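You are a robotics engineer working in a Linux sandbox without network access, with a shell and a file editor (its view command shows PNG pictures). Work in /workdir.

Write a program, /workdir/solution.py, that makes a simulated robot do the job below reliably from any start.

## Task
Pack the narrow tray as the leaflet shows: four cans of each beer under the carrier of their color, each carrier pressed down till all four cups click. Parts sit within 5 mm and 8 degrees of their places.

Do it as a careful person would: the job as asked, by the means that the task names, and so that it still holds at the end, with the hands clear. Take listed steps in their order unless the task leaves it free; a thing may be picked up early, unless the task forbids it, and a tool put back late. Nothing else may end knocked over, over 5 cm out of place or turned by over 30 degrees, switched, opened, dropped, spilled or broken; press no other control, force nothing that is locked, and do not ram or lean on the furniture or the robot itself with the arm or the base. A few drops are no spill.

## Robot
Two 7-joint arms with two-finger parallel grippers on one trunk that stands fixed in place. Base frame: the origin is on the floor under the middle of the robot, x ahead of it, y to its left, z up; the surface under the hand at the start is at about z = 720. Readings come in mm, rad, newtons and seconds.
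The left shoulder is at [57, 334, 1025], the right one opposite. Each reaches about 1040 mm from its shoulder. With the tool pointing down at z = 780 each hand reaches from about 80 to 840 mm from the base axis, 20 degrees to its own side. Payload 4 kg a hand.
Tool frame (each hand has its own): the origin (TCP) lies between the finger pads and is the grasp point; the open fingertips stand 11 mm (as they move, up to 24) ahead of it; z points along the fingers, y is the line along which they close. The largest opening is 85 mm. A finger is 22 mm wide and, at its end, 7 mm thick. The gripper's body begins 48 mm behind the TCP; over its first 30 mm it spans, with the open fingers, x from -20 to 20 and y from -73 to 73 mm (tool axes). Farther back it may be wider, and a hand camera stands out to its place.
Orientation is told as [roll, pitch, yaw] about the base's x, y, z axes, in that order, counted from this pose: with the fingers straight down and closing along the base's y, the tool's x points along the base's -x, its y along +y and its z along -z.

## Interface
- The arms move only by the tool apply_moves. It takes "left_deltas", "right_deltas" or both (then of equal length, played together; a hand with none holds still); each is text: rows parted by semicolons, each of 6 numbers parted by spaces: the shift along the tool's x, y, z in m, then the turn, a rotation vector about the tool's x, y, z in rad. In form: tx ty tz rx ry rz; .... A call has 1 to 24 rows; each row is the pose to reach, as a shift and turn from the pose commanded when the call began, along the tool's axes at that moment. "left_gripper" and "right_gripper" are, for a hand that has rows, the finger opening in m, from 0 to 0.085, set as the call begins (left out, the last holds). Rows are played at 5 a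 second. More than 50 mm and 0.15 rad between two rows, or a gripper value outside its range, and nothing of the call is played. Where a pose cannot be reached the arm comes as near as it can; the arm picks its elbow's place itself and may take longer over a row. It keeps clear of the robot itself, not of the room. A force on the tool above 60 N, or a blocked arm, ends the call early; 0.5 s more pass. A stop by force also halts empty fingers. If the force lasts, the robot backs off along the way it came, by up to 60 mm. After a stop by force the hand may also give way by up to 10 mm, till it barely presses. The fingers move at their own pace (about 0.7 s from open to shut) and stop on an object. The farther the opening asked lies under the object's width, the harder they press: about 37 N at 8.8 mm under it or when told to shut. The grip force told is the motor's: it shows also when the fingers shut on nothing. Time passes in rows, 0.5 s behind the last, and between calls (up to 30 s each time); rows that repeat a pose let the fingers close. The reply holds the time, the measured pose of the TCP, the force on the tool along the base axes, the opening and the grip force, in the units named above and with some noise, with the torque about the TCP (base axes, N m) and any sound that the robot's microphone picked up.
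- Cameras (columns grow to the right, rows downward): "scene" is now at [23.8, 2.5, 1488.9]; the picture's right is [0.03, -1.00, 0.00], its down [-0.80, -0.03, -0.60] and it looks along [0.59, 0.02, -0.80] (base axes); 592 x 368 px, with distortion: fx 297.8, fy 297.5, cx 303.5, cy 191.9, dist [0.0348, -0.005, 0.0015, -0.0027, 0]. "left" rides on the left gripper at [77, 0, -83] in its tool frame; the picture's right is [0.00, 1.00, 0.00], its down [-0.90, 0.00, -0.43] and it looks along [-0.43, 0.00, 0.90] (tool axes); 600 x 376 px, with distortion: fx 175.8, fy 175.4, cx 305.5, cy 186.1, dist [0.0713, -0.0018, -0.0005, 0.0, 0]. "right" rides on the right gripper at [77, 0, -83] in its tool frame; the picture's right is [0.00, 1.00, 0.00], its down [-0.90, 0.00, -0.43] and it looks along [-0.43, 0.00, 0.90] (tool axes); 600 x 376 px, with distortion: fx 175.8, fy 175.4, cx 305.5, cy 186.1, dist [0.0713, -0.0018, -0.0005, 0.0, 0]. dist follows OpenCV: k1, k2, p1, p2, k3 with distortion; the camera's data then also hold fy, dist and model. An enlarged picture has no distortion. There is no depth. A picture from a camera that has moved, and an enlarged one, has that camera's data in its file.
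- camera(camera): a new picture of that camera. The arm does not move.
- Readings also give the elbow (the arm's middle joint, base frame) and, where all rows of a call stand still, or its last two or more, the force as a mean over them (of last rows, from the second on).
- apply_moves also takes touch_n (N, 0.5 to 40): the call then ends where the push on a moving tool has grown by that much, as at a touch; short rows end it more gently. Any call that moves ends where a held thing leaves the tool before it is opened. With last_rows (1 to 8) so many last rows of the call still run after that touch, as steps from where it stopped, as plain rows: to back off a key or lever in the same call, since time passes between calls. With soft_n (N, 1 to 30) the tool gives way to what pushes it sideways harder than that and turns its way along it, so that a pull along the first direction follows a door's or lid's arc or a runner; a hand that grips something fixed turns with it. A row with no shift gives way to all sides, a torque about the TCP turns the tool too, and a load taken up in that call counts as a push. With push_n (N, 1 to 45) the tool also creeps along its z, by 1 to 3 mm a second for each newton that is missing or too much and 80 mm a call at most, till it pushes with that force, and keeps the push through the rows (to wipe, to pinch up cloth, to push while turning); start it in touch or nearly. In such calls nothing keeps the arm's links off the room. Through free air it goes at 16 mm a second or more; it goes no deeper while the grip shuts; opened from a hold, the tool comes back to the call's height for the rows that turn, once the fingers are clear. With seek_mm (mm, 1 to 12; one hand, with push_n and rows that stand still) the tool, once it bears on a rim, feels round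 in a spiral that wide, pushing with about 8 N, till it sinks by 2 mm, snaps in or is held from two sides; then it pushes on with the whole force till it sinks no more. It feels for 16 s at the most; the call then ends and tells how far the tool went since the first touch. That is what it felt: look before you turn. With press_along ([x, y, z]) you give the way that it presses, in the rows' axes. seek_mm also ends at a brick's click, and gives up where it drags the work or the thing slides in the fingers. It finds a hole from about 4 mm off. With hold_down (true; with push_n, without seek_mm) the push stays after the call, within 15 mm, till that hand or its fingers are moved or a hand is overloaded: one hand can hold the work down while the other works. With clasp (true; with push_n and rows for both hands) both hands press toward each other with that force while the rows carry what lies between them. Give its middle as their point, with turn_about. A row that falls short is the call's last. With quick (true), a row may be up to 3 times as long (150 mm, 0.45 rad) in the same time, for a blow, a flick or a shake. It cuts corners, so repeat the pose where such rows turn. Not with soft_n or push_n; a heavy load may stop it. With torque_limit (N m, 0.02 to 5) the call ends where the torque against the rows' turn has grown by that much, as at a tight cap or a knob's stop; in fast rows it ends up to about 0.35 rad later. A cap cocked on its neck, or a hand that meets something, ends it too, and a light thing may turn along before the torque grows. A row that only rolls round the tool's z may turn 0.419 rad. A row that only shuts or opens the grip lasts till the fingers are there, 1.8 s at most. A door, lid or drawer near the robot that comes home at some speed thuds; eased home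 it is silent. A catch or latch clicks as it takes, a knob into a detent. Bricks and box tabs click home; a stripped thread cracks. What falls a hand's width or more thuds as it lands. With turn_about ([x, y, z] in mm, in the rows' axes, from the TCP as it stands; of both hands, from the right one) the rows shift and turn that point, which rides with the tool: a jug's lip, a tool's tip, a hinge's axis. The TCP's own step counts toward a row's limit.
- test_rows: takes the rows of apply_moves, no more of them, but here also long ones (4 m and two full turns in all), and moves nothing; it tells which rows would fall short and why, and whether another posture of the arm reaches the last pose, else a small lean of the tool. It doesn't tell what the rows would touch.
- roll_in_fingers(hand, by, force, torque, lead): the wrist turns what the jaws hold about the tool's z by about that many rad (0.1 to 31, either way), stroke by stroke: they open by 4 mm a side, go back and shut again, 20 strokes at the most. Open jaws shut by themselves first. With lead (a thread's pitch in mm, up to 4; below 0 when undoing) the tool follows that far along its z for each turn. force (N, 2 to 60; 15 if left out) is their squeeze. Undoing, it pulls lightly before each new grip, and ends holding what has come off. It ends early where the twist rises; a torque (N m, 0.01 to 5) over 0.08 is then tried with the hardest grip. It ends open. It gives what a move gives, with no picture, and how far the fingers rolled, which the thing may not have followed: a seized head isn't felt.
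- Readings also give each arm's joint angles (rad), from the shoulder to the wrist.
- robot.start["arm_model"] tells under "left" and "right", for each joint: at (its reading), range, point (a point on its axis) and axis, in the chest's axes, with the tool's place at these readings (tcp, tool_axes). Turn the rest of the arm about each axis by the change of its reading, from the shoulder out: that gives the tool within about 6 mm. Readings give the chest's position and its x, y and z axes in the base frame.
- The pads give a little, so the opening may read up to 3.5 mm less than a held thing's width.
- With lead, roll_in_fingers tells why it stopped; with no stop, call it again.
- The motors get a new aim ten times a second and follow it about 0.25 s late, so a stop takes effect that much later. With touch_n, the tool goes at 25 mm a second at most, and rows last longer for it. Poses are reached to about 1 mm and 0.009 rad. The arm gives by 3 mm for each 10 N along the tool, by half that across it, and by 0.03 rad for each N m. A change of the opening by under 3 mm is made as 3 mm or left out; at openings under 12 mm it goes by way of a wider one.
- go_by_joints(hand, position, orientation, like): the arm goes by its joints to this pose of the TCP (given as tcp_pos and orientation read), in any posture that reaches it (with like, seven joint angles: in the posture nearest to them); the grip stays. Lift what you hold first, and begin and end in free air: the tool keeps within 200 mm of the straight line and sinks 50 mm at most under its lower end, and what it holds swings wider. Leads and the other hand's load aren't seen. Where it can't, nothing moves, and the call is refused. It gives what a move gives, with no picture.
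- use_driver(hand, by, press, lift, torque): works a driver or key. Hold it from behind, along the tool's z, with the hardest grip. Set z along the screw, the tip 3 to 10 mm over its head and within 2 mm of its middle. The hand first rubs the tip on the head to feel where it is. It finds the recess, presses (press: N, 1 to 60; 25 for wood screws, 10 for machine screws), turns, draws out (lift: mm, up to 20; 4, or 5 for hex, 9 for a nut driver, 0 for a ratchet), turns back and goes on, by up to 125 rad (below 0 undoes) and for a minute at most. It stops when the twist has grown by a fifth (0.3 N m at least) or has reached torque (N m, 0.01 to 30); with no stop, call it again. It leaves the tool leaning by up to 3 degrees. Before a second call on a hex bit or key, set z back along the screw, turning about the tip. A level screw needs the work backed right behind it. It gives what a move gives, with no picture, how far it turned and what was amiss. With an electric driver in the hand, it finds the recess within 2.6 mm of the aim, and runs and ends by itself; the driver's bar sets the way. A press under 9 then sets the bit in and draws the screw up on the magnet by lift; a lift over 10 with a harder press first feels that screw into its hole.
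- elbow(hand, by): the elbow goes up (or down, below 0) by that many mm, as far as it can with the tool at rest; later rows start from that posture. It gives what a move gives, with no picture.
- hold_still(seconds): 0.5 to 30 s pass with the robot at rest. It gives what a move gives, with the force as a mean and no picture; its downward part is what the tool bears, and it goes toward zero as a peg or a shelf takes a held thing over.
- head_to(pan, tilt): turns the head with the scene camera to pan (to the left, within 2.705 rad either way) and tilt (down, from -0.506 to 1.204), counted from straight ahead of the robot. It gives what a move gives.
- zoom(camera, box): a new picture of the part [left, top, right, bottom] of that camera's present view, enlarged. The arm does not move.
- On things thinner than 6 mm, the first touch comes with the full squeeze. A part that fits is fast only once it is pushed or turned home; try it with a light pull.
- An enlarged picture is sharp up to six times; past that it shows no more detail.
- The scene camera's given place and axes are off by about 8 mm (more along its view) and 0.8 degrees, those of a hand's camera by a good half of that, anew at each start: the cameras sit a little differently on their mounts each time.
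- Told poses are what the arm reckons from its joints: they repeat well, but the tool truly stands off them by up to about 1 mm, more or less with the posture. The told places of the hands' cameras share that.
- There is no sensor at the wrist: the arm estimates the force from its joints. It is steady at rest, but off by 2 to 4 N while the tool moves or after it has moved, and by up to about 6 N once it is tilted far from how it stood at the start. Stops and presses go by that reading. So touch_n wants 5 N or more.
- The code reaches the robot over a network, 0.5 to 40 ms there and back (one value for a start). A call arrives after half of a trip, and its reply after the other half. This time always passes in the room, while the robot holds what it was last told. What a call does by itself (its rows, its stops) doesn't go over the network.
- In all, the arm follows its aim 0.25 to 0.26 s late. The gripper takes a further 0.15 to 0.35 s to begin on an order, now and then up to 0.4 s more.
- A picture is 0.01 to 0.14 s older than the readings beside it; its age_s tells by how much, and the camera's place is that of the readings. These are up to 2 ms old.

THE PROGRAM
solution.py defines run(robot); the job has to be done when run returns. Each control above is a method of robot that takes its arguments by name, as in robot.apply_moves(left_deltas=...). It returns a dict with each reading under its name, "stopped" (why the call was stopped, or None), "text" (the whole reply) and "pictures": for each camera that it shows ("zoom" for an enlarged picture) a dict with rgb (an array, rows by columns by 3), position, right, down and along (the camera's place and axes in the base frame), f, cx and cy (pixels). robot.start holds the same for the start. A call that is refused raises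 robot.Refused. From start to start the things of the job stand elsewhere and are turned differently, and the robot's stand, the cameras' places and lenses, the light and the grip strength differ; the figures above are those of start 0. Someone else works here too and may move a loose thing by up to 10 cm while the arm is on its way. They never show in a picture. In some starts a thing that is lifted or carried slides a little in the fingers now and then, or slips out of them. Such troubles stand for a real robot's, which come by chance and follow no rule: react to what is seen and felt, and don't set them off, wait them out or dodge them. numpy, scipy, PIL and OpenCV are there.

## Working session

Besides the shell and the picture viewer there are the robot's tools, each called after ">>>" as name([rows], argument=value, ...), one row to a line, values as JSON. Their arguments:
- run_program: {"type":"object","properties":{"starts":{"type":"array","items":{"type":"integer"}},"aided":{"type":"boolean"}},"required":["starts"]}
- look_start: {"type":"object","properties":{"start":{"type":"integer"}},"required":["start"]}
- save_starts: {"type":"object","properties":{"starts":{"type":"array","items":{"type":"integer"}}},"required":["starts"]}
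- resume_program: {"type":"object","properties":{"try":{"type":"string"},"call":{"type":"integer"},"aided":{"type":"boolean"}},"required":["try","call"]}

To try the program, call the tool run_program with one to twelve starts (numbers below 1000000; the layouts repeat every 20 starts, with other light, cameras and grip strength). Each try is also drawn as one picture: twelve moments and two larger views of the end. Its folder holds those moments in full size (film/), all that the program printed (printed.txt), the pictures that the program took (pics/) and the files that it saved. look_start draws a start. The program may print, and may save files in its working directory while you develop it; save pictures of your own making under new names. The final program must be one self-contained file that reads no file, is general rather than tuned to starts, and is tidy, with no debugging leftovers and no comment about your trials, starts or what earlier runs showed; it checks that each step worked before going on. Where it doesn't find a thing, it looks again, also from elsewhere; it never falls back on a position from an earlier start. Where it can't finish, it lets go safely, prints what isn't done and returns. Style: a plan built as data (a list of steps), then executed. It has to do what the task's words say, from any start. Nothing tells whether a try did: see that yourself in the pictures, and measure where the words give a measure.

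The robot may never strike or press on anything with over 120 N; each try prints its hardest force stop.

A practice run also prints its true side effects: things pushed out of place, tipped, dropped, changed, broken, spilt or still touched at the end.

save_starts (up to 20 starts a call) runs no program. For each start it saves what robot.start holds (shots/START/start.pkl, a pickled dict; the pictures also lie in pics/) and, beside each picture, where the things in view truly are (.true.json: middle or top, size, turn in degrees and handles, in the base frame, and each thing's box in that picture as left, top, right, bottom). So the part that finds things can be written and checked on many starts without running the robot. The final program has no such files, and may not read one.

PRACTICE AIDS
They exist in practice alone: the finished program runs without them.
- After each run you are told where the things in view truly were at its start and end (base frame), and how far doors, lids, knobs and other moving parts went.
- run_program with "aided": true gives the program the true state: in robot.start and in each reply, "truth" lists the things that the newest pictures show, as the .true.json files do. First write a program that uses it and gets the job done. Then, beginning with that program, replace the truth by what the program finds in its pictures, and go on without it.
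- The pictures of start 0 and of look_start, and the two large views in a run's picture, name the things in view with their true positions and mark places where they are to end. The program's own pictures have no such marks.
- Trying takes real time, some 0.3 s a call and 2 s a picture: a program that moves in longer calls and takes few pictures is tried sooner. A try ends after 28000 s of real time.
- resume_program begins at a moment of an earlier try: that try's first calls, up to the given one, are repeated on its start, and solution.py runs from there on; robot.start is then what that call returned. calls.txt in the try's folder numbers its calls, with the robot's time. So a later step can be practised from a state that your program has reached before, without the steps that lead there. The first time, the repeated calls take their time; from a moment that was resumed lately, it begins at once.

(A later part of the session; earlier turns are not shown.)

>>> run_program(starts=[40,41,42,43,44,45,46,47])

```text
start 40: the program ran to its end; ended at 631 s after 518 calls; force stops 0; side effects: none; picture: runs/029_start40/film.png
truly, at the start (base frame, mm): 
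truly, at the end (base frame, mm): narrow can tray middle [580.0, 8.0, 750.0], turned -87.0 degrees; orange can carrier middle [573.0, 142.0, 885.0], turned -87.0 degrees; blue can carrier middle [405.0, -155.0, 751.0], turned -90.0 degrees; white can carrier middle [405.0, 175.0, 751.0], turned -90.0 degrees; amber ale can middle [538.0, 173.0, 802.0], turned -11.0 degrees; amber ale can middle [604.0, 177.0, 802.0], turned -139.0 degrees; amber ale can middle [608.0, 110.0, 802.0], turned 40.0 degrees; amber ale can middle [542.0, 107.0, 802.0], turned 54.0 degrees; pale ale can middle [612.0, 44.0, 802.0], turned 70.0 degrees; pale ale can middle [544.0, 39.0, 802.0], turned -2.0 degrees; pale ale can middle [547.0, -27.0, 802.0], turned 111.0 degrees; pale ale can middle [616.0, -24.0, 802.0], turned 31.0 degrees; wheat beer can middle [552.0, -95.0, 802.0], turned -80.0 degrees; wheat beer can middle [619.0, -90.0, 802.0], turned 150.0 degrees; wheat beer can middle [554.0, -161.0, 802.0], turned -165.0 degrees; wheat beer can middle [622.0, -158.0, 802.0], turned 110.0 degrees
4 1.2] b[0.  0.1] b[ 1. -0.] b[-0.9  1.3] w[0.8 1.4] w[ 0.8 -0.6] w[ 0.8 -0.4] w[-0.2  0.1]
Setback while trying to lay the orange carrier on its cans: the orange carrier doesn't lie square on its cans
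survey carriers b[ 407.8 -154.3  746.4] yaw 0.2 lean 0.5 0.85 w[406.2 175.9 748.2] yaw -0.1 lean 0.4 0.87
survey tray [580.51   8.48 778.14] 3.14 0.74
  packed b[1.4 1.2] b[0.  0.1] b[ 1. -0.] b[-0.9  1.3] w[0.8 1.4] w[ 0.8 -0.6] w[ 0.8 -0.4] w[-0.2  0.1]
Setback while trying to lay the orange carrier on its cans: the orange carrier isn't seen
survey carriers b[ 407.9 -154.3  746.3] yaw 0.2 lean 0.6 0.84 w[406.2 175.9 748.2] yaw -0.1 lean 0.4 0.87
survey tray [580.51   8.48 778.14] 3.14 0.74
  packed b[1.4 1.2] b[0.  0.1] b[ 1. -0.] b[-0.9  1.3] w[0.8 1.4] w[ 0.8 -0.6] w[ 0.8 -0.4] w[-0.2  0.1]
Setback while trying to lay the orange carrier on its cans: the orange carrier isn't seen
survey carriers b[ 407.9 -154.3  746.4] yaw 0.2 lean 0.5 0.85 w[406.2 175.9 748.3] yaw -0.1 lean 0.4 0.87
survey tray [580.51   8.48 778.14] 3.141 0.74
  packed b[1.4 1.2] b[0.  0.1] b[ 1. -0.] b[-0.9  1.3] w[0.8 1.4] w[ 0.8 -0.6] w[ 0.8 -0.4] w[-0.2  0.1]
Setback while trying to lay the orange carrier on its cans: the orange carrier isn't seen
survey carriers b[ 407.8 -154.3  746.4] yaw 0.2 lean 0.5 0.85 w[406.2 175.9 748.2] yaw -0.1 lean 0.4 0.87
survey tray [580.5    8.48 778.14] 3.141 0.74
  packed b[1.4 1.2] b[0.  0.1] b[ 1. -0.] b[-0.9  1.3] w[0.8 1.4] w[ 0.8 -0.6] w[ 0.8 -0.4] w[-0.2  0.1]
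Setback while trying to lay the orange carrier on its cans: the orange carrier isn't seen
survey carriers b[ 407.9 -154.3  746.3] yaw 0.2 lean 0.6 0.85 w[406.2 175.9 748.2] yaw -0.1 lean 0.4 0.87
survey tray [580.51   8.48 778.14] 3.14 0.743
  packed b[1.4 1.2] b[0.  0.1] b[ 1. -0.] b[-0.9  1.3] w[0.8 1.4] w[ 0.8 -0.6] w[ 0.8 -0.4] w[-0.2  0.1]
Setback while trying to lay the orange carrier on its cans: the orange carrier isn't seen
survey carriers b[ 407.8 -154.3  746.4] yaw 0.2 lean 0.5 0.86 w[406.2 175.9 748.2] yaw -0.1 lean 0.3 0.87
survey tray [580.51   8.48 778.14] 3.14 0.74
  packed b[1.4 1.2] b[0.  0.1] b[ 1. -0.] b[-0.9  1.3] w[0.8 1.4] w[ 0.8 -0.6] w[ 0.8 -0.4] w[-0.2  0.1]
Not done: lay the orange carrier on its cans
Not done: press the orange carrier till its four cups click
Not done: lay the blue carrier on its cans
Not done: press the blue carrier till its four cups click
Not done: lay the white carrier on its cans
Not done: press the white carrier till its four cups click

start 41: the program ran to its end; ended at 804 s after 642 calls; force stops 0; side effects: none; picture: runs/029_start41/film.png
truly, at the start (base frame, mm): 
truly, at the end (base frame, mm): narrow can tray middle [495.0, 32.0, 750.0], turned 81.0 degrees; orange can carrier middle [517.0, 163.0, 883.0], turned -99.0 degrees; blue can carrier middle [495.0, 31.0, 883.0], turned -100.0 degrees; white can carrier middle [473.0, -100.0, 885.0], turned -99.0 degrees; amber ale can middle [489.0, 202.0, 802.0], turned -10.0 degrees; amber ale can middle [555.0, 191.0, 802.0], turned -110.0 degrees; amber ale can middle [544.0, 125.0, 802.0], turned 75.0 degrees; amber ale can middle [478.0, 136.0, 802.0], turned 28.0 degrees; pale ale can middle [533.0, 58.0, 802.0], turned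 73.0 degrees; pale ale can middle [468.0, 70.0, 802.0], turned -8.0 degrees; pale ale can middle [456.0, 4.0, 802.0], turned -174.0 degrees; pale ale can middle [522.0, -7.0, 802.0], turned 47.0 degrees; wheat beer can middle [445.0, -61.0, 802.0], turned -180.0 degrees; wheat beer can middle [511.0, -72.0, 802.0], turned -167.0 degrees; wheat beer can middle [435.0, -128.0, 802.0], turned -20.0 degrees; wheat beer can middle [502.0, -138.0, 802.0], turned 146.0 degrees
 isn't seen
survey carriers b[494.   31.  883.8] yaw -9.6 lean 0.6 0.77 w[472.8 -99.5 884.9] yaw -8.9 lean 0.3 0.87 o[515.7 162.6 884.2] yaw -9.2 lean 0.3 0.80
survey tray [501.68  31.06 779.12] -9.457 0.233
survey tray [500.45  26.36 779.12] -9.044 0.4
survey tray [469.35  36.06 779.12] -8.929 0.323
Setback while trying to look the table over: the tray isn't seen
survey carriers b[494.2  31.  883.6] yaw -9.6 lean 0.6 0.76 w[472.7 -99.5 885. ] yaw -8.9 lean 0.3 0.87 o[515.4 162.5 884.6] yaw -9.2 lean 0.4 0.78
survey tray [501.32  31.21 779.12] -9.372 0.2
survey tray [501.3   26.12 779.12] -9.19 0.19
survey tray [302.75 -16.   779.12] -0.002 0.225
Setback while trying to look the table over: the tray isn't seen
survey carriers b[493.9  31.  883.9] yaw -9.6 lean 0.6 0.77 w[472.8 -99.5 885. ] yaw -8.9 lean 0.3 0.88 o[515.4 162.5 884.6] yaw -9.2 lean 0.4 0.78
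survey tray [502.4   31.61 779.12] -8.649 0.304
survey tray [500.82  26.07 779.12] -9.284 0.282
survey tray [250.62 -16.92 779.12] -0.025 0.127
Setback while trying to look the table over: the tray isn't seen
survey carriers b[494.1  31.  883.7] yaw -9.6 lean 0.6 0.77 w[472.7 -99.5 885.1] yaw -8.9 lean 0.3 0.88 o[515.5 162.5 884.4] yaw -9.2 lean 0.4 0.79
survey tray [502.64  31.5  779.12] -8.666 0.333
survey tray [501.51  26.14 779.12] -9.093 0.146
survey tray [365.71  23.26 779.12] -0.024 0.029
Setback while trying to look the table over: the tray isn't seen
survey carriers b[494.1  31.  883.7] yaw -9.6 lean 0.6 0.77 w[472.8 -99.5 884.9] yaw -8.9 lean 0.3 0.87 o[515.6 162.5 884.3] yaw -9.2 lean 0.4 0.78
survey tray [502.51  31.41 779.12] -8.821 0.333
survey tray [501.09  25.99 779.12] -9.321 0.317
survey tray [302.77 -16.57 779.12] -0.004 0.186
Setback while trying to look the table over: the tray isn't seen
Not done: look the table over
Not done: have all twelve cans standing
Not done: stand two orange cans in column 1 of the tray
Not done: stand two orange cans in column 2 of the tray
Not done: stand two blue cans in column 3 of the tray
Not done: stand two blue cans in column 4 of the tray
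Not done: stand two white cans in column 5 of the tray
Not done: stand two white cans in column 6 of the tray
Not done: lay the orange carrier on its cans
Not done: press the orange carrier till its four cups click
Not done: lay the blue carrier on its cans
Not done: press the blue carrier till its four cups click
Not done: lay the white carrier on its cans
Not done: press the white carrier till its four cups click

start 42: the program ran to its end; ended at 725 s after 605 calls; force stops 0; side effects: none; picture: runs/029_start42/film.png
truly, at the start (base frame, mm): 
truly, at the end (base frame, mm): narrow can tray middle [621.0, -21.0, 750.0], turned -92.0 degrees; orange can carrier middle [627.0, 112.0, 883.0], turned -91.0 degrees; blue can carrier middle [622.0, -20.0, 883.0], turned -92.0 degrees; white can carrier middle [617.0, -155.0, 885.0], turned -92.0 degrees; amber ale can middle [594.0, 146.0, 802.0], turned -6.0 degrees; amber ale can middle [661.0, 145.0, 802.0], turned -148.0 degrees; amber ale can middle [659.0, 78.0, 802.0], turned 54.0 degrees; amber ale can middle [593.0, 80.0, 802.0], turned 61.0 degrees; pale ale can middle [656.0, 12.0, 802.0], turned 36.0 degrees; pale ale can middle [590.0, 14.0, 802.0], turned -72.0 degrees; pale ale can middle [654.0, -54.0, 802.0], turned 104.0 degrees; pale ale can middle [588.0, -53.0, 802.0], turned 37.0 degrees; wheat beer can middle [584.0, -121.0, 802.0], turned -165.0 degrees; wheat beer can middle [651.0, -123.0, 802.0], turned 87.0 degrees; wheat beer can middle [582.0, -187.0, 802.0], turned -155.0 degrees; wheat beer can middle [649.0, -189.0, 802.0], turned 61.0 degrees
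ey carriers w[ 614.6 -154.4  885. ] yaw -1.7 lean 0.1 0.92 b[619.9 -19.9 883.8] yaw -1.5 lean 0.2 0.86 o[626.  112.6 882.9] yaw -1.3 lean 0.1 0.82
survey tray [627.1  -21.28 778.58] -2.007 0.333
survey tray [628.72 -21.34 778.58] -2.002 0.263
survey tray [443.32 -64.12 778.58] -0.029 0.167
Setback while trying to look the table over: the tray isn't seen
survey carriers w[ 614.5 -154.4  885.2] yaw -1.7 lean 0.1 0.92 b[620.1 -20.  883.6] yaw -1.6 lean 0.2 0.84 o[625.8 112.6 883. ] yaw -1.3 lean 0.1 0.83
survey tray [629.23 -21.38 778.58] -1.861 0.359
survey tray [627.74 -21.58 778.58] -2.285 0.3
survey tray [443.31 -64.61 778.58] -0.025 0.167
Setback while trying to look the table over: the tray isn't seen
survey carriers w[ 614.7 -154.4  885. ] yaw -1.7 lean 0.1 0.92 b[619.9 -19.9 883.8] yaw -1.6 lean 0.2 0.87 o[626.  112.6 882.9] yaw -1.3 lean 0.1 0.83
survey tray [629.48 -22.12 778.58] -2.521 0.225
survey tray [628.61 -21.26 778.58] -1.856 0.22
survey tray [443.33 -63.83 778.58] -0.027 0.118
Setback while trying to look the table over: the tray isn't seen
survey carriers w[ 614.4 -154.4  885.2] yaw -1.7 lean 0.1 0.92 b[620.2 -19.9 883.5] yaw -1.6 lean 0.2 0.86 o[625.9 112.6 882.9] yaw -1.3 lean 0.1 0.83
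survey tray [627.39 -21.56 778.58] -2.109 0.367
survey tray [627.6  -21.64 778.58] -2.327 0.4
survey tray [443.31 -64.78 778.58] -0.025 0.137
Setback while trying to look the table over: the tray isn't seen
survey carriers w[ 614.6 -154.4  885.1] yaw -1.7 lean 0.1 0.93 b[619.8 -19.9 883.9] yaw -1.5 lean 0.3 0.85 o[626.  112.6 882.9] yaw -1.3 lean 0.1 0.82
survey tray [629.67 -22.01 778.58] -2.508 0.275
survey tray [627.89 -21.71 778.58] -2.325 0.333
survey tray [443.32 -63.96 778.58] -0.028 0.137
Setback while trying to look the table over: the tray isn't seen
Not done: look the table over
Not done: have all twelve cans standing
Not done: stand two orange cans in column 1 of the tray
Not done: stand two orange cans in column 2 of the tray
Not done: stand two blue cans in column 3 of the tray
Not done: stand two blue cans in column 4 of the tray
Not done: stand two white cans in column 5 of the tray
Not done: stand two white cans in column 6 of the tray
Not done: lay the orange carrier on its cans
Not done: press the orange carrier till its four cups click
Not done: lay the blue carrier on its cans
Not done: press the blue carrier till its four cups click
Not done: lay the white carrier on its cans
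Not done: press the white carrier till its four cups click

start 43: the program ran to its end; ended at 791 s after 632 calls; force stops 0; side effects: none; picture: runs/029_start43/film.png
truly, at the start (base frame, mm): 
truly, at the end (base frame, mm): narrow can tray middle [524.0, 97.0, 750.0], turned 105.0 degrees; orange can carrier middle [489.0, 225.0, 883.0], turned -75.0 degrees; blue can carrier middle [525.0, 96.0, 883.0], turned -75.0 degrees; white can carrier middle [557.0, -33.0, 885.0], turned -74.0 degrees; amber ale can middle [448.0, 249.0, 802.0], turned -21.0 degrees; amber ale can middle [513.0, 266.0, 802.0], turned -112.0 degrees; amber ale can middle [530.0, 202.0, 802.0], turned 96.0 degrees; amber ale can middle [466.0, 184.0, 802.0], turned 50.0 degrees; pale ale can middle [484.0, 119.0, 802.0], turned -24.0 degrees; pale ale can middle [549.0, 136.0, 802.0], turned -58.0 degrees; pale ale can middle [501.0, 55.0, 802.0], turned -150.0 degrees; pale ale can middle [565.0, 72.0, 802.0], turned -16.0 degrees; wheat beer can middle [516.0, -9.0, 802.0], turned -60.0 degrees; wheat beer can middle [580.0, 8.0, 802.0], turned 133.0 degrees; wheat beer can middle [598.0, -55.0, 802.0], turned -132.0 degrees; wheat beer can middle [533.0, -74.0, 802.0], turned 66.0 degrees
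 isn't seen
survey carriers b[523.8  96.3 884.9] yaw 14.6 lean 0.1 0.88 w[557.4 -31.6 884.4] yaw 15.7 lean 0.2 0.90 o[488.5 225.8 884. ] yaw 15.1 lean 0.1 0.86
survey tray [532.11  99.77 779.68] 15.017 0.333
survey tray [532.14  99.57 779.68] 14.5 0.263
survey tray [491.78  88.87 779.68] 14.917 0.333
Setback while trying to look the table over: the tray isn't seen
survey carriers b[523.8  96.3 884.9] yaw 14.6 lean 0.2 0.89 w[557.4 -31.6 884.4] yaw 15.7 lean 0.2 0.89 o[488.3 225.7 884.3] yaw 15.1 lean 0.2 0.87
survey tray [532.16  99.29 779.68] 14.579 0.286
survey tray [531.57  99.33 779.68] 14.419 0.267
survey tray [493.06  84.05 779.68] 14.925 0.304
Setback while trying to look the table over: the tray isn't seen
survey carriers b[523.9  96.3 884.8] yaw 14.5 lean 0.2 0.89 w[557.5 -31.6 884.3] yaw 15.7 lean 0.2 0.90 o[488.5 225.8 884. ] yaw 15.1 lean 0.1 0.86
survey tray [531.17  99.01 779.68] 14.789 0.273
survey tray [531.61  99.49 779.68] 14.559 0.205
survey tray [491.87  88.53 779.68] 14.9 0.412
Setback while trying to look the table over: the tray isn't seen
survey carriers b[523.9  96.4 884.8] yaw 14.6 lean 0.1 0.88 w[557.4 -31.5 884.3] yaw 15.7 lean 0.2 0.90 o[488.3 225.8 884.2] yaw 15.1 lean 0.1 0.85
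survey tray [531.98 100.   779.68] 15.355 0.244
survey tray [532.05  99.94 779.68] 14.929 0.3
survey tray [491.78  88.85 779.68] 14.909 0.402
Setback while trying to look the table over: the tray isn't seen
survey carriers b[524.   96.4 884.7] yaw 14.5 lean 0.1 0.89 w[557.4 -31.6 884.3] yaw 15.7 lean 0.2 0.88 o[488.5 225.8 884. ] yaw 15.1 lean 0.1 0.85
survey tray [532.06  99.17 779.68] 14.649 0.367
survey tray [531.59  99.47 779.68] 14.598 0.244
survey tray [490.6   93.37 779.68] 14.897 0.343
Setback while trying to look the table over: the tray isn't seen
Not done: look the table over
Not done: have all twelve cans standing
Not done: stand two orange cans in column 1 of the tray
Not done: stand two orange cans in column 2 of the tray
Not done: stand two blue cans in column 3 of the tray
Not done: stand two blue cans in column 4 of the tray
Not done: stand two white cans in column 5 of the tray
Not done: stand two white cans in column 6 of the tray
Not done: lay the orange carrier on its cans
Not done: press the orange carrier till its four cups click
Not done: lay the blue carrier on its cans
Not done: press the blue carrier till its four cups click
Not done: lay the white carrier on its cans
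Not done: press the white carrier till its four cups click

start 44: the program ran to its end; ended at 765 s after 626 calls; force stops 0; side effects: none; picture: runs/029_start44/film.png
truly, at the start (base frame, mm): 
truly, at the end (base frame, mm): narrow can tray middle [580.0, -89.0, 750.0], turned -90.0 degrees; orange can carrier middle [581.0, 45.0, 883.0], turned -90.0 degrees; blue can carrier middle [580.0, -88.0, 883.0], turned -90.0 degrees; white can carrier middle [580.0, -223.0, 885.0], turned -90.0 degrees; amber ale can middle [614.0, 78.0, 802.0], turned -8.0 degrees; amber ale can middle [548.0, 78.0, 802.0], turned -125.0 degrees; amber ale can middle [614.0, 12.0, 802.0], turned -52.0 degrees; amber ale can middle [548.0, 11.0, 802.0], turned 55.0 degrees; pale ale can middle [613.0, -55.0, 802.0], turned -53.0 degrees; pale ale can middle [547.0, -55.0, 802.0], turned -77.0 degrees; pale ale can middle [614.0, -121.0, 802.0], turned 107.0 degrees; pale ale can middle [547.0, -122.0, 802.0], turned -87.0 degrees; wheat beer can middle [547.0, -191.0, 802.0], turned 164.0 degrees; wheat beer can middle [614.0, -190.0, 802.0], turned 108.0 degrees; wheat beer can middle [546.0, -257.0, 802.0], turned -113.0 degrees; wheat beer can middle [613.0, -256.0, 802.0], turned -33.0 degrees
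over: the tray isn't seen
survey carriers b[577.2 -87.3 885.4] yaw 0.5 lean 0.2 0.83 w[ 579.  -222.5  884.5] yaw 0.3 lean 0.2 0.91 o[578.8  45.2 884.5] yaw 0.2 lean 0.1 0.84
survey tray [579.76 -88.2  778.92] 0.035 0.4
survey tray [579.79 -88.09 778.92] 0.045 0.433
survey tray [ 349.66 -108.79  778.92] -4.384 0.088
Setback while trying to look the table over: the tray isn't seen
survey carriers b[577.  -87.2 885.6] yaw 0.5 lean 0.2 0.84 w[ 579.  -222.5  884.6] yaw 0.3 lean 0.2 0.90 o[578.9  45.3 884.4] yaw 0.2 lean 0.1 0.85
survey tray [579.76 -88.2  778.92] 0.036 0.4
survey tray [579.76 -88.18 778.92] 0.037 0.4
survey tray [458.84 -89.06 778.92] 0.048 0.088
Setback while trying to look the table over: the tray isn't seen
survey carriers b[577.  -87.2 885.6] yaw 0.4 lean 0.2 0.83 w[ 578.9 -222.5  884.7] yaw 0.3 lean 0.2 0.90 o[578.7  45.2 884.7] yaw 0.2 lean 0.1 0.85
survey tray [579.76 -88.21 778.92] 0.037 0.4
survey tray [579.79 -88.11 778.92] 0.045 0.4
survey tray [458.82 -88.9  778.92] 0.05 0.098
Setback while trying to look the table over: the tray isn't seen
survey carriers b[577.  -87.2 885.6] yaw 0.4 lean 0.2 0.84 w[ 579.  -222.5  884.6] yaw 0.3 lean 0.2 0.90 o[578.9  45.3 884.4] yaw 0.2 lean 0.1 0.86
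survey tray [579.76 -88.21 778.92] 0.035 0.4
survey tray [579.77 -88.21 778.92] 0.036 0.433
survey tray [ 348.78 -111.37  778.92] -4.354 0.078
Setback while trying to look the table over: the tray isn't seen
survey carriers b[577.  -87.2 885.6] yaw 0.4 lean 0.2 0.82 w[ 578.9 -222.5  884.7] yaw 0.3 lean 0.2 0.90 o[578.9  45.3 884.4] yaw 0.2 lean 0.1 0.85
survey tray [579.76 -88.23 778.92] 0.033 0.4
survey tray [579.76 -88.18 778.92] 0.039 0.4
survey tray [ 349.47 -110.26  778.92] -4.482 0.098
Setback while trying to look the table over: the tray isn't seen
Not done: look the table over
Not done: have all twelve cans standing
Not done: stand two orange cans in column 1 of the tray
Not done: stand two orange cans in column 2 of the tray
Not done: stand two blue cans in column 3 of the tray
Not done: stand two blue cans in column 4 of the tray
Not done: stand two white cans in column 5 of the tray
Not done: stand two white cans in column 6 of the tray
Not done: lay the orange carrier on its cans
Not done: press the orange carrier till its four cups click
Not done: lay the blue carrier on its cans
Not done: press the blue carrier till its four cups click
Not done: lay the white carrier on its cans
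Not done: press the white carrier till its four cups click

start 45: the program ran to its end; ended at 832 s after 676 calls; force stops 0; side effects: none; picture: runs/029_start45/film.png
truly, at the start (base frame, mm): 
truly, at the end (base frame, mm): narrow can tray middle [541.0, -23.0, 750.0], turned -87.0 degrees; orange can carrier middle [536.0, 110.0, 883.0], turned -87.0 degrees; blue can carrier middle [543.0, -23.0, 883.0], turned -87.0 degrees; white can carrier middle [547.0, -158.0, 885.0], turned -87.0 degrees; amber ale can middle [568.0, 145.0, 802.0], turned -14.0 degrees; amber ale can middle [501.0, 141.0, 802.0], turned -166.0 degrees; amber ale can middle [505.0, 75.0, 802.0], turned 51.0 degrees; amber ale can middle [571.0, 78.0, 802.0], turned -40.0 degrees; pale ale can middle [574.0, 12.0, 802.0], turned -42.0 degrees; pale ale can middle [508.0, 9.0, 802.0], turned 35.0 degrees; pale ale can middle [511.0, -57.0, 802.0], turned -146.0 degrees; pale ale can middle [577.0, -54.0, 802.0], turned -143.0 degrees; wheat beer can middle [513.0, -126.0, 802.0], turned -88.0 degrees; wheat beer can middle [578.0, -123.0, 802.0], turned 125.0 degrees; wheat beer can middle [516.0, -192.0, 802.0], turned -146.0 degrees; wheat beer can middle [582.0, -189.0, 802.0], turned 96.0 degrees
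r: the tray isn't seen
survey carriers b[541.5 -22.1 883.6] yaw 3.0 lean 0.2 0.89 w[ 547.1 -156.9  884. ] yaw 3.2 lean 0.1 0.88 o[535.4 109.8 883.2] yaw 3.1 lean 0.2 0.80
survey tray [548.97 -22.88 779.15] 2.757 0.333
survey tray [549.01 -23.09 779.15] 2.588 0.357
survey tray [369.34 -11.69 779.15] 2.018 0.157
Setback while trying to look the table over: the tray isn't seen
survey carriers b[541.3 -22.1 883.7] yaw 3.0 lean 0.2 0.87 w[ 546.9 -156.9  884.2] yaw 3.1 lean 0.1 0.89 o[536.  110.  882.6] yaw 3.0 lean 0.2 0.79
survey tray [548.92 -22.68 779.15] 3.042 0.372
survey tray [549.4  -23.13 779.15] 2.552 0.31
survey tray [349.64 -63.64 779.15] 0.005 0.186
Setback while trying to look the table over: the tray isn't seen
survey carriers b[541.5 -22.1 883.5] yaw 3.0 lean 0.2 0.88 w[ 547.1 -157.   884. ] yaw 3.2 lean 0.1 0.88 o[535.7 109.9 882.8] yaw 3.0 lean 0.4 0.79
survey tray [549.14 -23.12 779.15] 2.58 0.268
survey tray [548.04 -23.15 779.15] 2.649 0.326
survey tray [368.85 -12.76 779.15] 2.139 0.216
Setback while trying to look the table over: the tray isn't seen
survey carriers b[541.6 -22.1 883.4] yaw 3.0 lean 0.2 0.88 w[ 547.1 -157.   884. ] yaw 3.1 lean 0.1 0.89 o[535.8 109.9 882.8] yaw 3.0 lean 0.2 0.77
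survey tray [549.22 -22.96 779.15] 2.692 0.327
survey tray [549.29 -22.96 779.15] 2.769 0.381
survey tray [507.97 -25.06 779.15] 2.767 0.402
Setback while trying to look the table over: the tray isn't seen
survey carriers b[541.3 -22.1 883.7] yaw 3.0 lean 0.2 0.88 w[ 547.2 -157.   883.9] yaw 3.2 lean 0.1 0.89 o[535.7 109.9 882.9] yaw 3.1 lean 0.3 0.79
survey tray [548.98 -23.06 779.15] 2.642 0.312
survey tray [549.03 -23.15 779.15] 2.603 0.357
survey tray [349.61 -62.51 779.15] 0.031 0.167
Setback while trying to look the table over: the tray isn't seen
Not done: look the table over
Not done: have all twelve cans standing
Not done: stand two orange cans in column 1 of the tray
Not done: stand two orange cans in column 2 of the tray
Not done: stand two blue cans in column 3 of the tray
Not done: stand two blue cans in column 4 of the tray
Not done: stand two white cans in column 5 of the tray
Not done: stand two white cans in column 6 of the tray
Not done: lay the orange carrier on its cans
Not done: press the orange carrier till its four cups click
Not done: lay the blue carrier on its cans
Not done: press the blue carrier till its four cups click
Not done: lay the white carrier on its cans
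Not done: press the white carrier till its four cups click

start 46: the program ran to its end; ended at 736 s after 614 calls; force stops 0; side effects: none; picture: runs/029_start46/film.png
truly, at the start (base frame, mm): 
truly, at the end (base frame, mm): narrow can tray middle [543.0, -30.0, 750.0], turned -91.0 degrees; orange can carrier middle [545.0, 102.0, 883.0], turned -90.0 degrees; blue can carrier middle [543.0, -31.0, 885.0], turned -90.0 degrees; white can carrier middle [355.0, 125.0, 751.0], turned -90.0 degrees; amber ale can middle [512.0, 136.0, 802.0], turned -18.0 degrees; amber ale can middle [579.0, 136.0, 802.0], turned -105.0 degrees; amber ale can middle [512.0, 69.0, 802.0], turned 38.0 degrees; amber ale can middle [579.0, 69.0, 802.0], turned -48.0 degrees; pale ale can middle [576.0, 3.0, 802.0], turned 34.0 degrees; pale ale can middle [509.0, 2.0, 802.0], turned 43.0 degrees; pale ale can middle [509.0, -65.0, 802.0], turned 116.0 degrees; pale ale can middle [576.0, -65.0, 802.0], turned 40.0 degrees; wheat beer can middle [575.0, -131.0, 802.0], turned 162.0 degrees; wheat beer can middle [506.0, -132.0, 802.0], turned -139.0 degrees; wheat beer can middle [505.0, -198.0, 802.0], turned -135.0 degrees; wheat beer can middle [573.0, -199.0, 802.0], turned 81.0 degrees
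t seen
survey carriers w[354.9 125.1 751.4] yaw -0.2 lean 0.1 0.98 b[541.8 -31.  884.3] yaw -0.4 lean 0.2 0.90 o[545.2 102.2 882.3] yaw -0.5 lean 0.2 0.87
survey tray [542.67 -30.26 778.55] -0.805 0.592
survey tray [542.68 -30.24 778.55] -0.807 0.587
survey tray [349.71 -14.69 778.55] -0.018 0.206
Setback while trying to look the table over: the tray isn't seen
survey carriers w[355.  125.1 751.3] yaw -0.2 lean 0.2 0.98 b[541.7 -31.  884.4] yaw -0.4 lean 0.2 0.91 o[545.4 102.2 882.2] yaw -0.5 lean 0.2 0.86
survey tray [542.68 -30.26 778.55] -0.806 0.592
survey tray [542.67 -30.25 778.55] -0.806 0.587
survey tray [349.75 -61.94 778.55] -0.037 0.196
Setback while trying to look the table over: the tray isn't seen
survey carriers w[354.9 125.1 751.4] yaw -0.2 lean 0.1 0.98 b[541.8 -31.  884.2] yaw -0.4 lean 0.2 0.90 o[545.3 102.2 882.3] yaw -0.5 lean 0.2 0.87
survey tray [542.67 -30.26 778.55] -0.805 0.592
survey tray [542.68 -30.25 778.55] -0.806 0.587
survey tray [349.74 -71.34 778.55] -0.052 0.157
Setback while trying to look the table over: the tray isn't seen
survey carriers w[354.9 125.1 751.4] yaw -0.2 lean 0.1 0.98 b[541.5 -31.  884.6] yaw -0.4 lean 0.1 0.90 o[545.  102.2 882.5] yaw -0.5 lean 0.2 0.87
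survey tray [542.68 -30.26 778.55] -0.805 0.592
survey tray [542.67 -30.25 778.55] -0.804 0.587
survey tray [349.73 -61.89 778.55] -0.031 0.275
Setback while trying to look the table over: the tray isn't seen
survey carriers w[355.  125.1 751.3] yaw -0.2 lean 0.2 0.97 b[541.6 -31.  884.4] yaw -0.4 lean 0.2 0.91 o[545.1 102.2 882.5] yaw -0.5 lean 0.2 0.87
survey tray [542.68 -30.26 778.55] -0.805 0.592
survey tray [542.68 -30.25 778.55] -0.807 0.587
survey tray [349.75 -61.85 778.55] -0.05 0.196
Setback while trying to look the table over: the tray isn't seen
Not done: look the table over
Not done: have all twelve cans standing
Not done: stand two orange cans in column 1 of the tray
Not done: stand two orange cans in column 2 of the tray
Not done: stand two blue cans in column 3 of the tray
Not done: stand two blue cans in column 4 of the tray
Not done: stand two white cans in column 5 of the tray
Not done: stand two white cans in column 6 of the tray
Not done: lay the orange carrier on its cans
Not done: press the orange carrier till its four cups click
Not done: lay the blue carrier on its cans
Not done: press the blue carrier till its four cups click
Not done: lay the white carrier on its cans
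Not done: press the white carrier till its four cups click

start 47: the program ran to its end; ended at 784 s after 649 calls; force stops 0; side effects: none; picture: runs/029_start47/film.png
truly, at the start (base frame, mm): 
truly, at the end (base frame, mm): narrow can tray middle [475.0, 49.0, 750.0], turned -86.0 degrees; orange can carrier middle [468.0, 182.0, 883.0], turned -87.0 degrees; blue can carrier middle [477.0, 48.0, 883.0], turned -86.0 degrees; white can carrier middle [484.0, -85.0, 885.0], turned -87.0 degrees; amber ale can middle [432.0, 213.0, 802.0], turned -4.0 degrees; amber ale can middle [499.0, 217.0, 802.0], turned -172.0 degrees; amber ale can middle [436.0, 147.0, 802.0], turned 31.0 degrees; amber ale can middle [503.0, 151.0, 802.0], turned -38.0 degrees; pale ale can middle [508.0, 84.0, 802.0], turned 73.0 degrees; pale ale can middle [442.0, 80.0, 802.0], turned -68.0 degrees; pale ale can middle [446.0, 13.0, 802.0], turned -158.0 degrees; pale ale can middle [512.0, 17.0, 802.0], turned 11.0 degrees; wheat beer can middle [449.0, -53.0, 802.0], turned 178.0 degrees; wheat beer can middle [516.0, -50.0, 802.0], turned 122.0 degrees; wheat beer can middle [453.0, -120.0, 802.0], turned -134.0 degrees; wheat beer can middle [519.0, -116.0, 802.0], turned 94.0 degrees
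the table over: the tray isn't seen
survey carriers b[475.8  48.3 883.7] yaw 3.8 lean 0.3 0.89 w[483.2 -84.4 884.8] yaw 3.2 lean 0.2 0.86 o[467.  181.8 883.2] yaw 3.4 lean 0.1 0.86
survey tray [481.25  49.77 779.42] 3.722 0.279
survey tray [481.59  49.48 779.42] 3.257 0.326
survey tray [299.04  70.48 779.42] -0.028 0.088
Setback while trying to look the table over: the tray isn't seen
survey carriers b[475.7  48.3 883.9] yaw 3.8 lean 0.3 0.89 w[483.  -84.4 885.1] yaw 3.2 lean 0.1 0.88 o[467.7 182.1 882.3] yaw 3.4 lean 0.2 0.86
survey tray [481.77  49.63 779.42] 3.566 0.4
survey tray [481.32  49.55 779.42] 3.442 0.341
survey tray [307.29  31.58 779.42] 3.605 0.147
Setback while trying to look the table over: the tray isn't seen
survey carriers b[475.8  48.3 883.8] yaw 3.8 lean 0.3 0.88 w[483.4 -84.4 884.5] yaw 3.2 lean 0.2 0.86 o[467.6 182.  882.4] yaw 3.4 lean 0.2 0.85
survey tray [482.44  49.32 779.42] 3.184 0.386
survey tray [482.17  49.5  779.42] 3.283 0.319
survey tray [299.01  70.76 779.42] -0.034 0.088
Setback while trying to look the table over: the tray isn't seen
survey carriers b[475.9  48.4 883.6] yaw 3.8 lean 0.3 0.89 w[483.2 -84.4 884.8] yaw 3.2 lean 0.2 0.86 o[467.4 182.  882.7] yaw 3.4 lean 0.2 0.85
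survey tray [480.73  49.81 779.42] 3.825 0.381
survey tray [482.77  49.68 779.42] 3.378 0.367
survey tray [299.07  33.14 779.42] -0.026 0.225
Setback while trying to look the table over: the tray isn't seen
survey carriers b[475.8  48.4 883.8] yaw 3.8 lean 0.3 0.90 w[483.1 -84.4 885. ] yaw 3.2 lean 0.1 0.87 o[467.4 182.  882.8] yaw 3.4 lean 0.2 0.84
survey tray [481.21  49.77 779.42] 3.676 0.286
survey tray [481.01  49.96 779.42] 3.917 0.4
survey tray [299.08  33.25 779.42] -0.026 0.157
Setback while trying to look the table over: the tray isn't seen
Not done: look the table over
Not done: have all twelve cans standing
Not done: stand two orange cans in column 1 of the tray
Not done: stand two orange cans in column 2 of the tray
Not done: stand two blue cans in column 3 of the tray
Not done: stand two blue cans in column 4 of the tray
Not done: stand two white cans in column 5 of the tray
Not done: stand two white cans in column 6 of the tray
Not done: lay the orange carrier on its cans
Not done: press the orange carrier till its four cups click
Not done: lay the blue carrier on its cans
Not done: press the blue carrier till its four cups click
Not done: lay the white carrier on its cans
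Not done: press the white carrier till its four cups click
```

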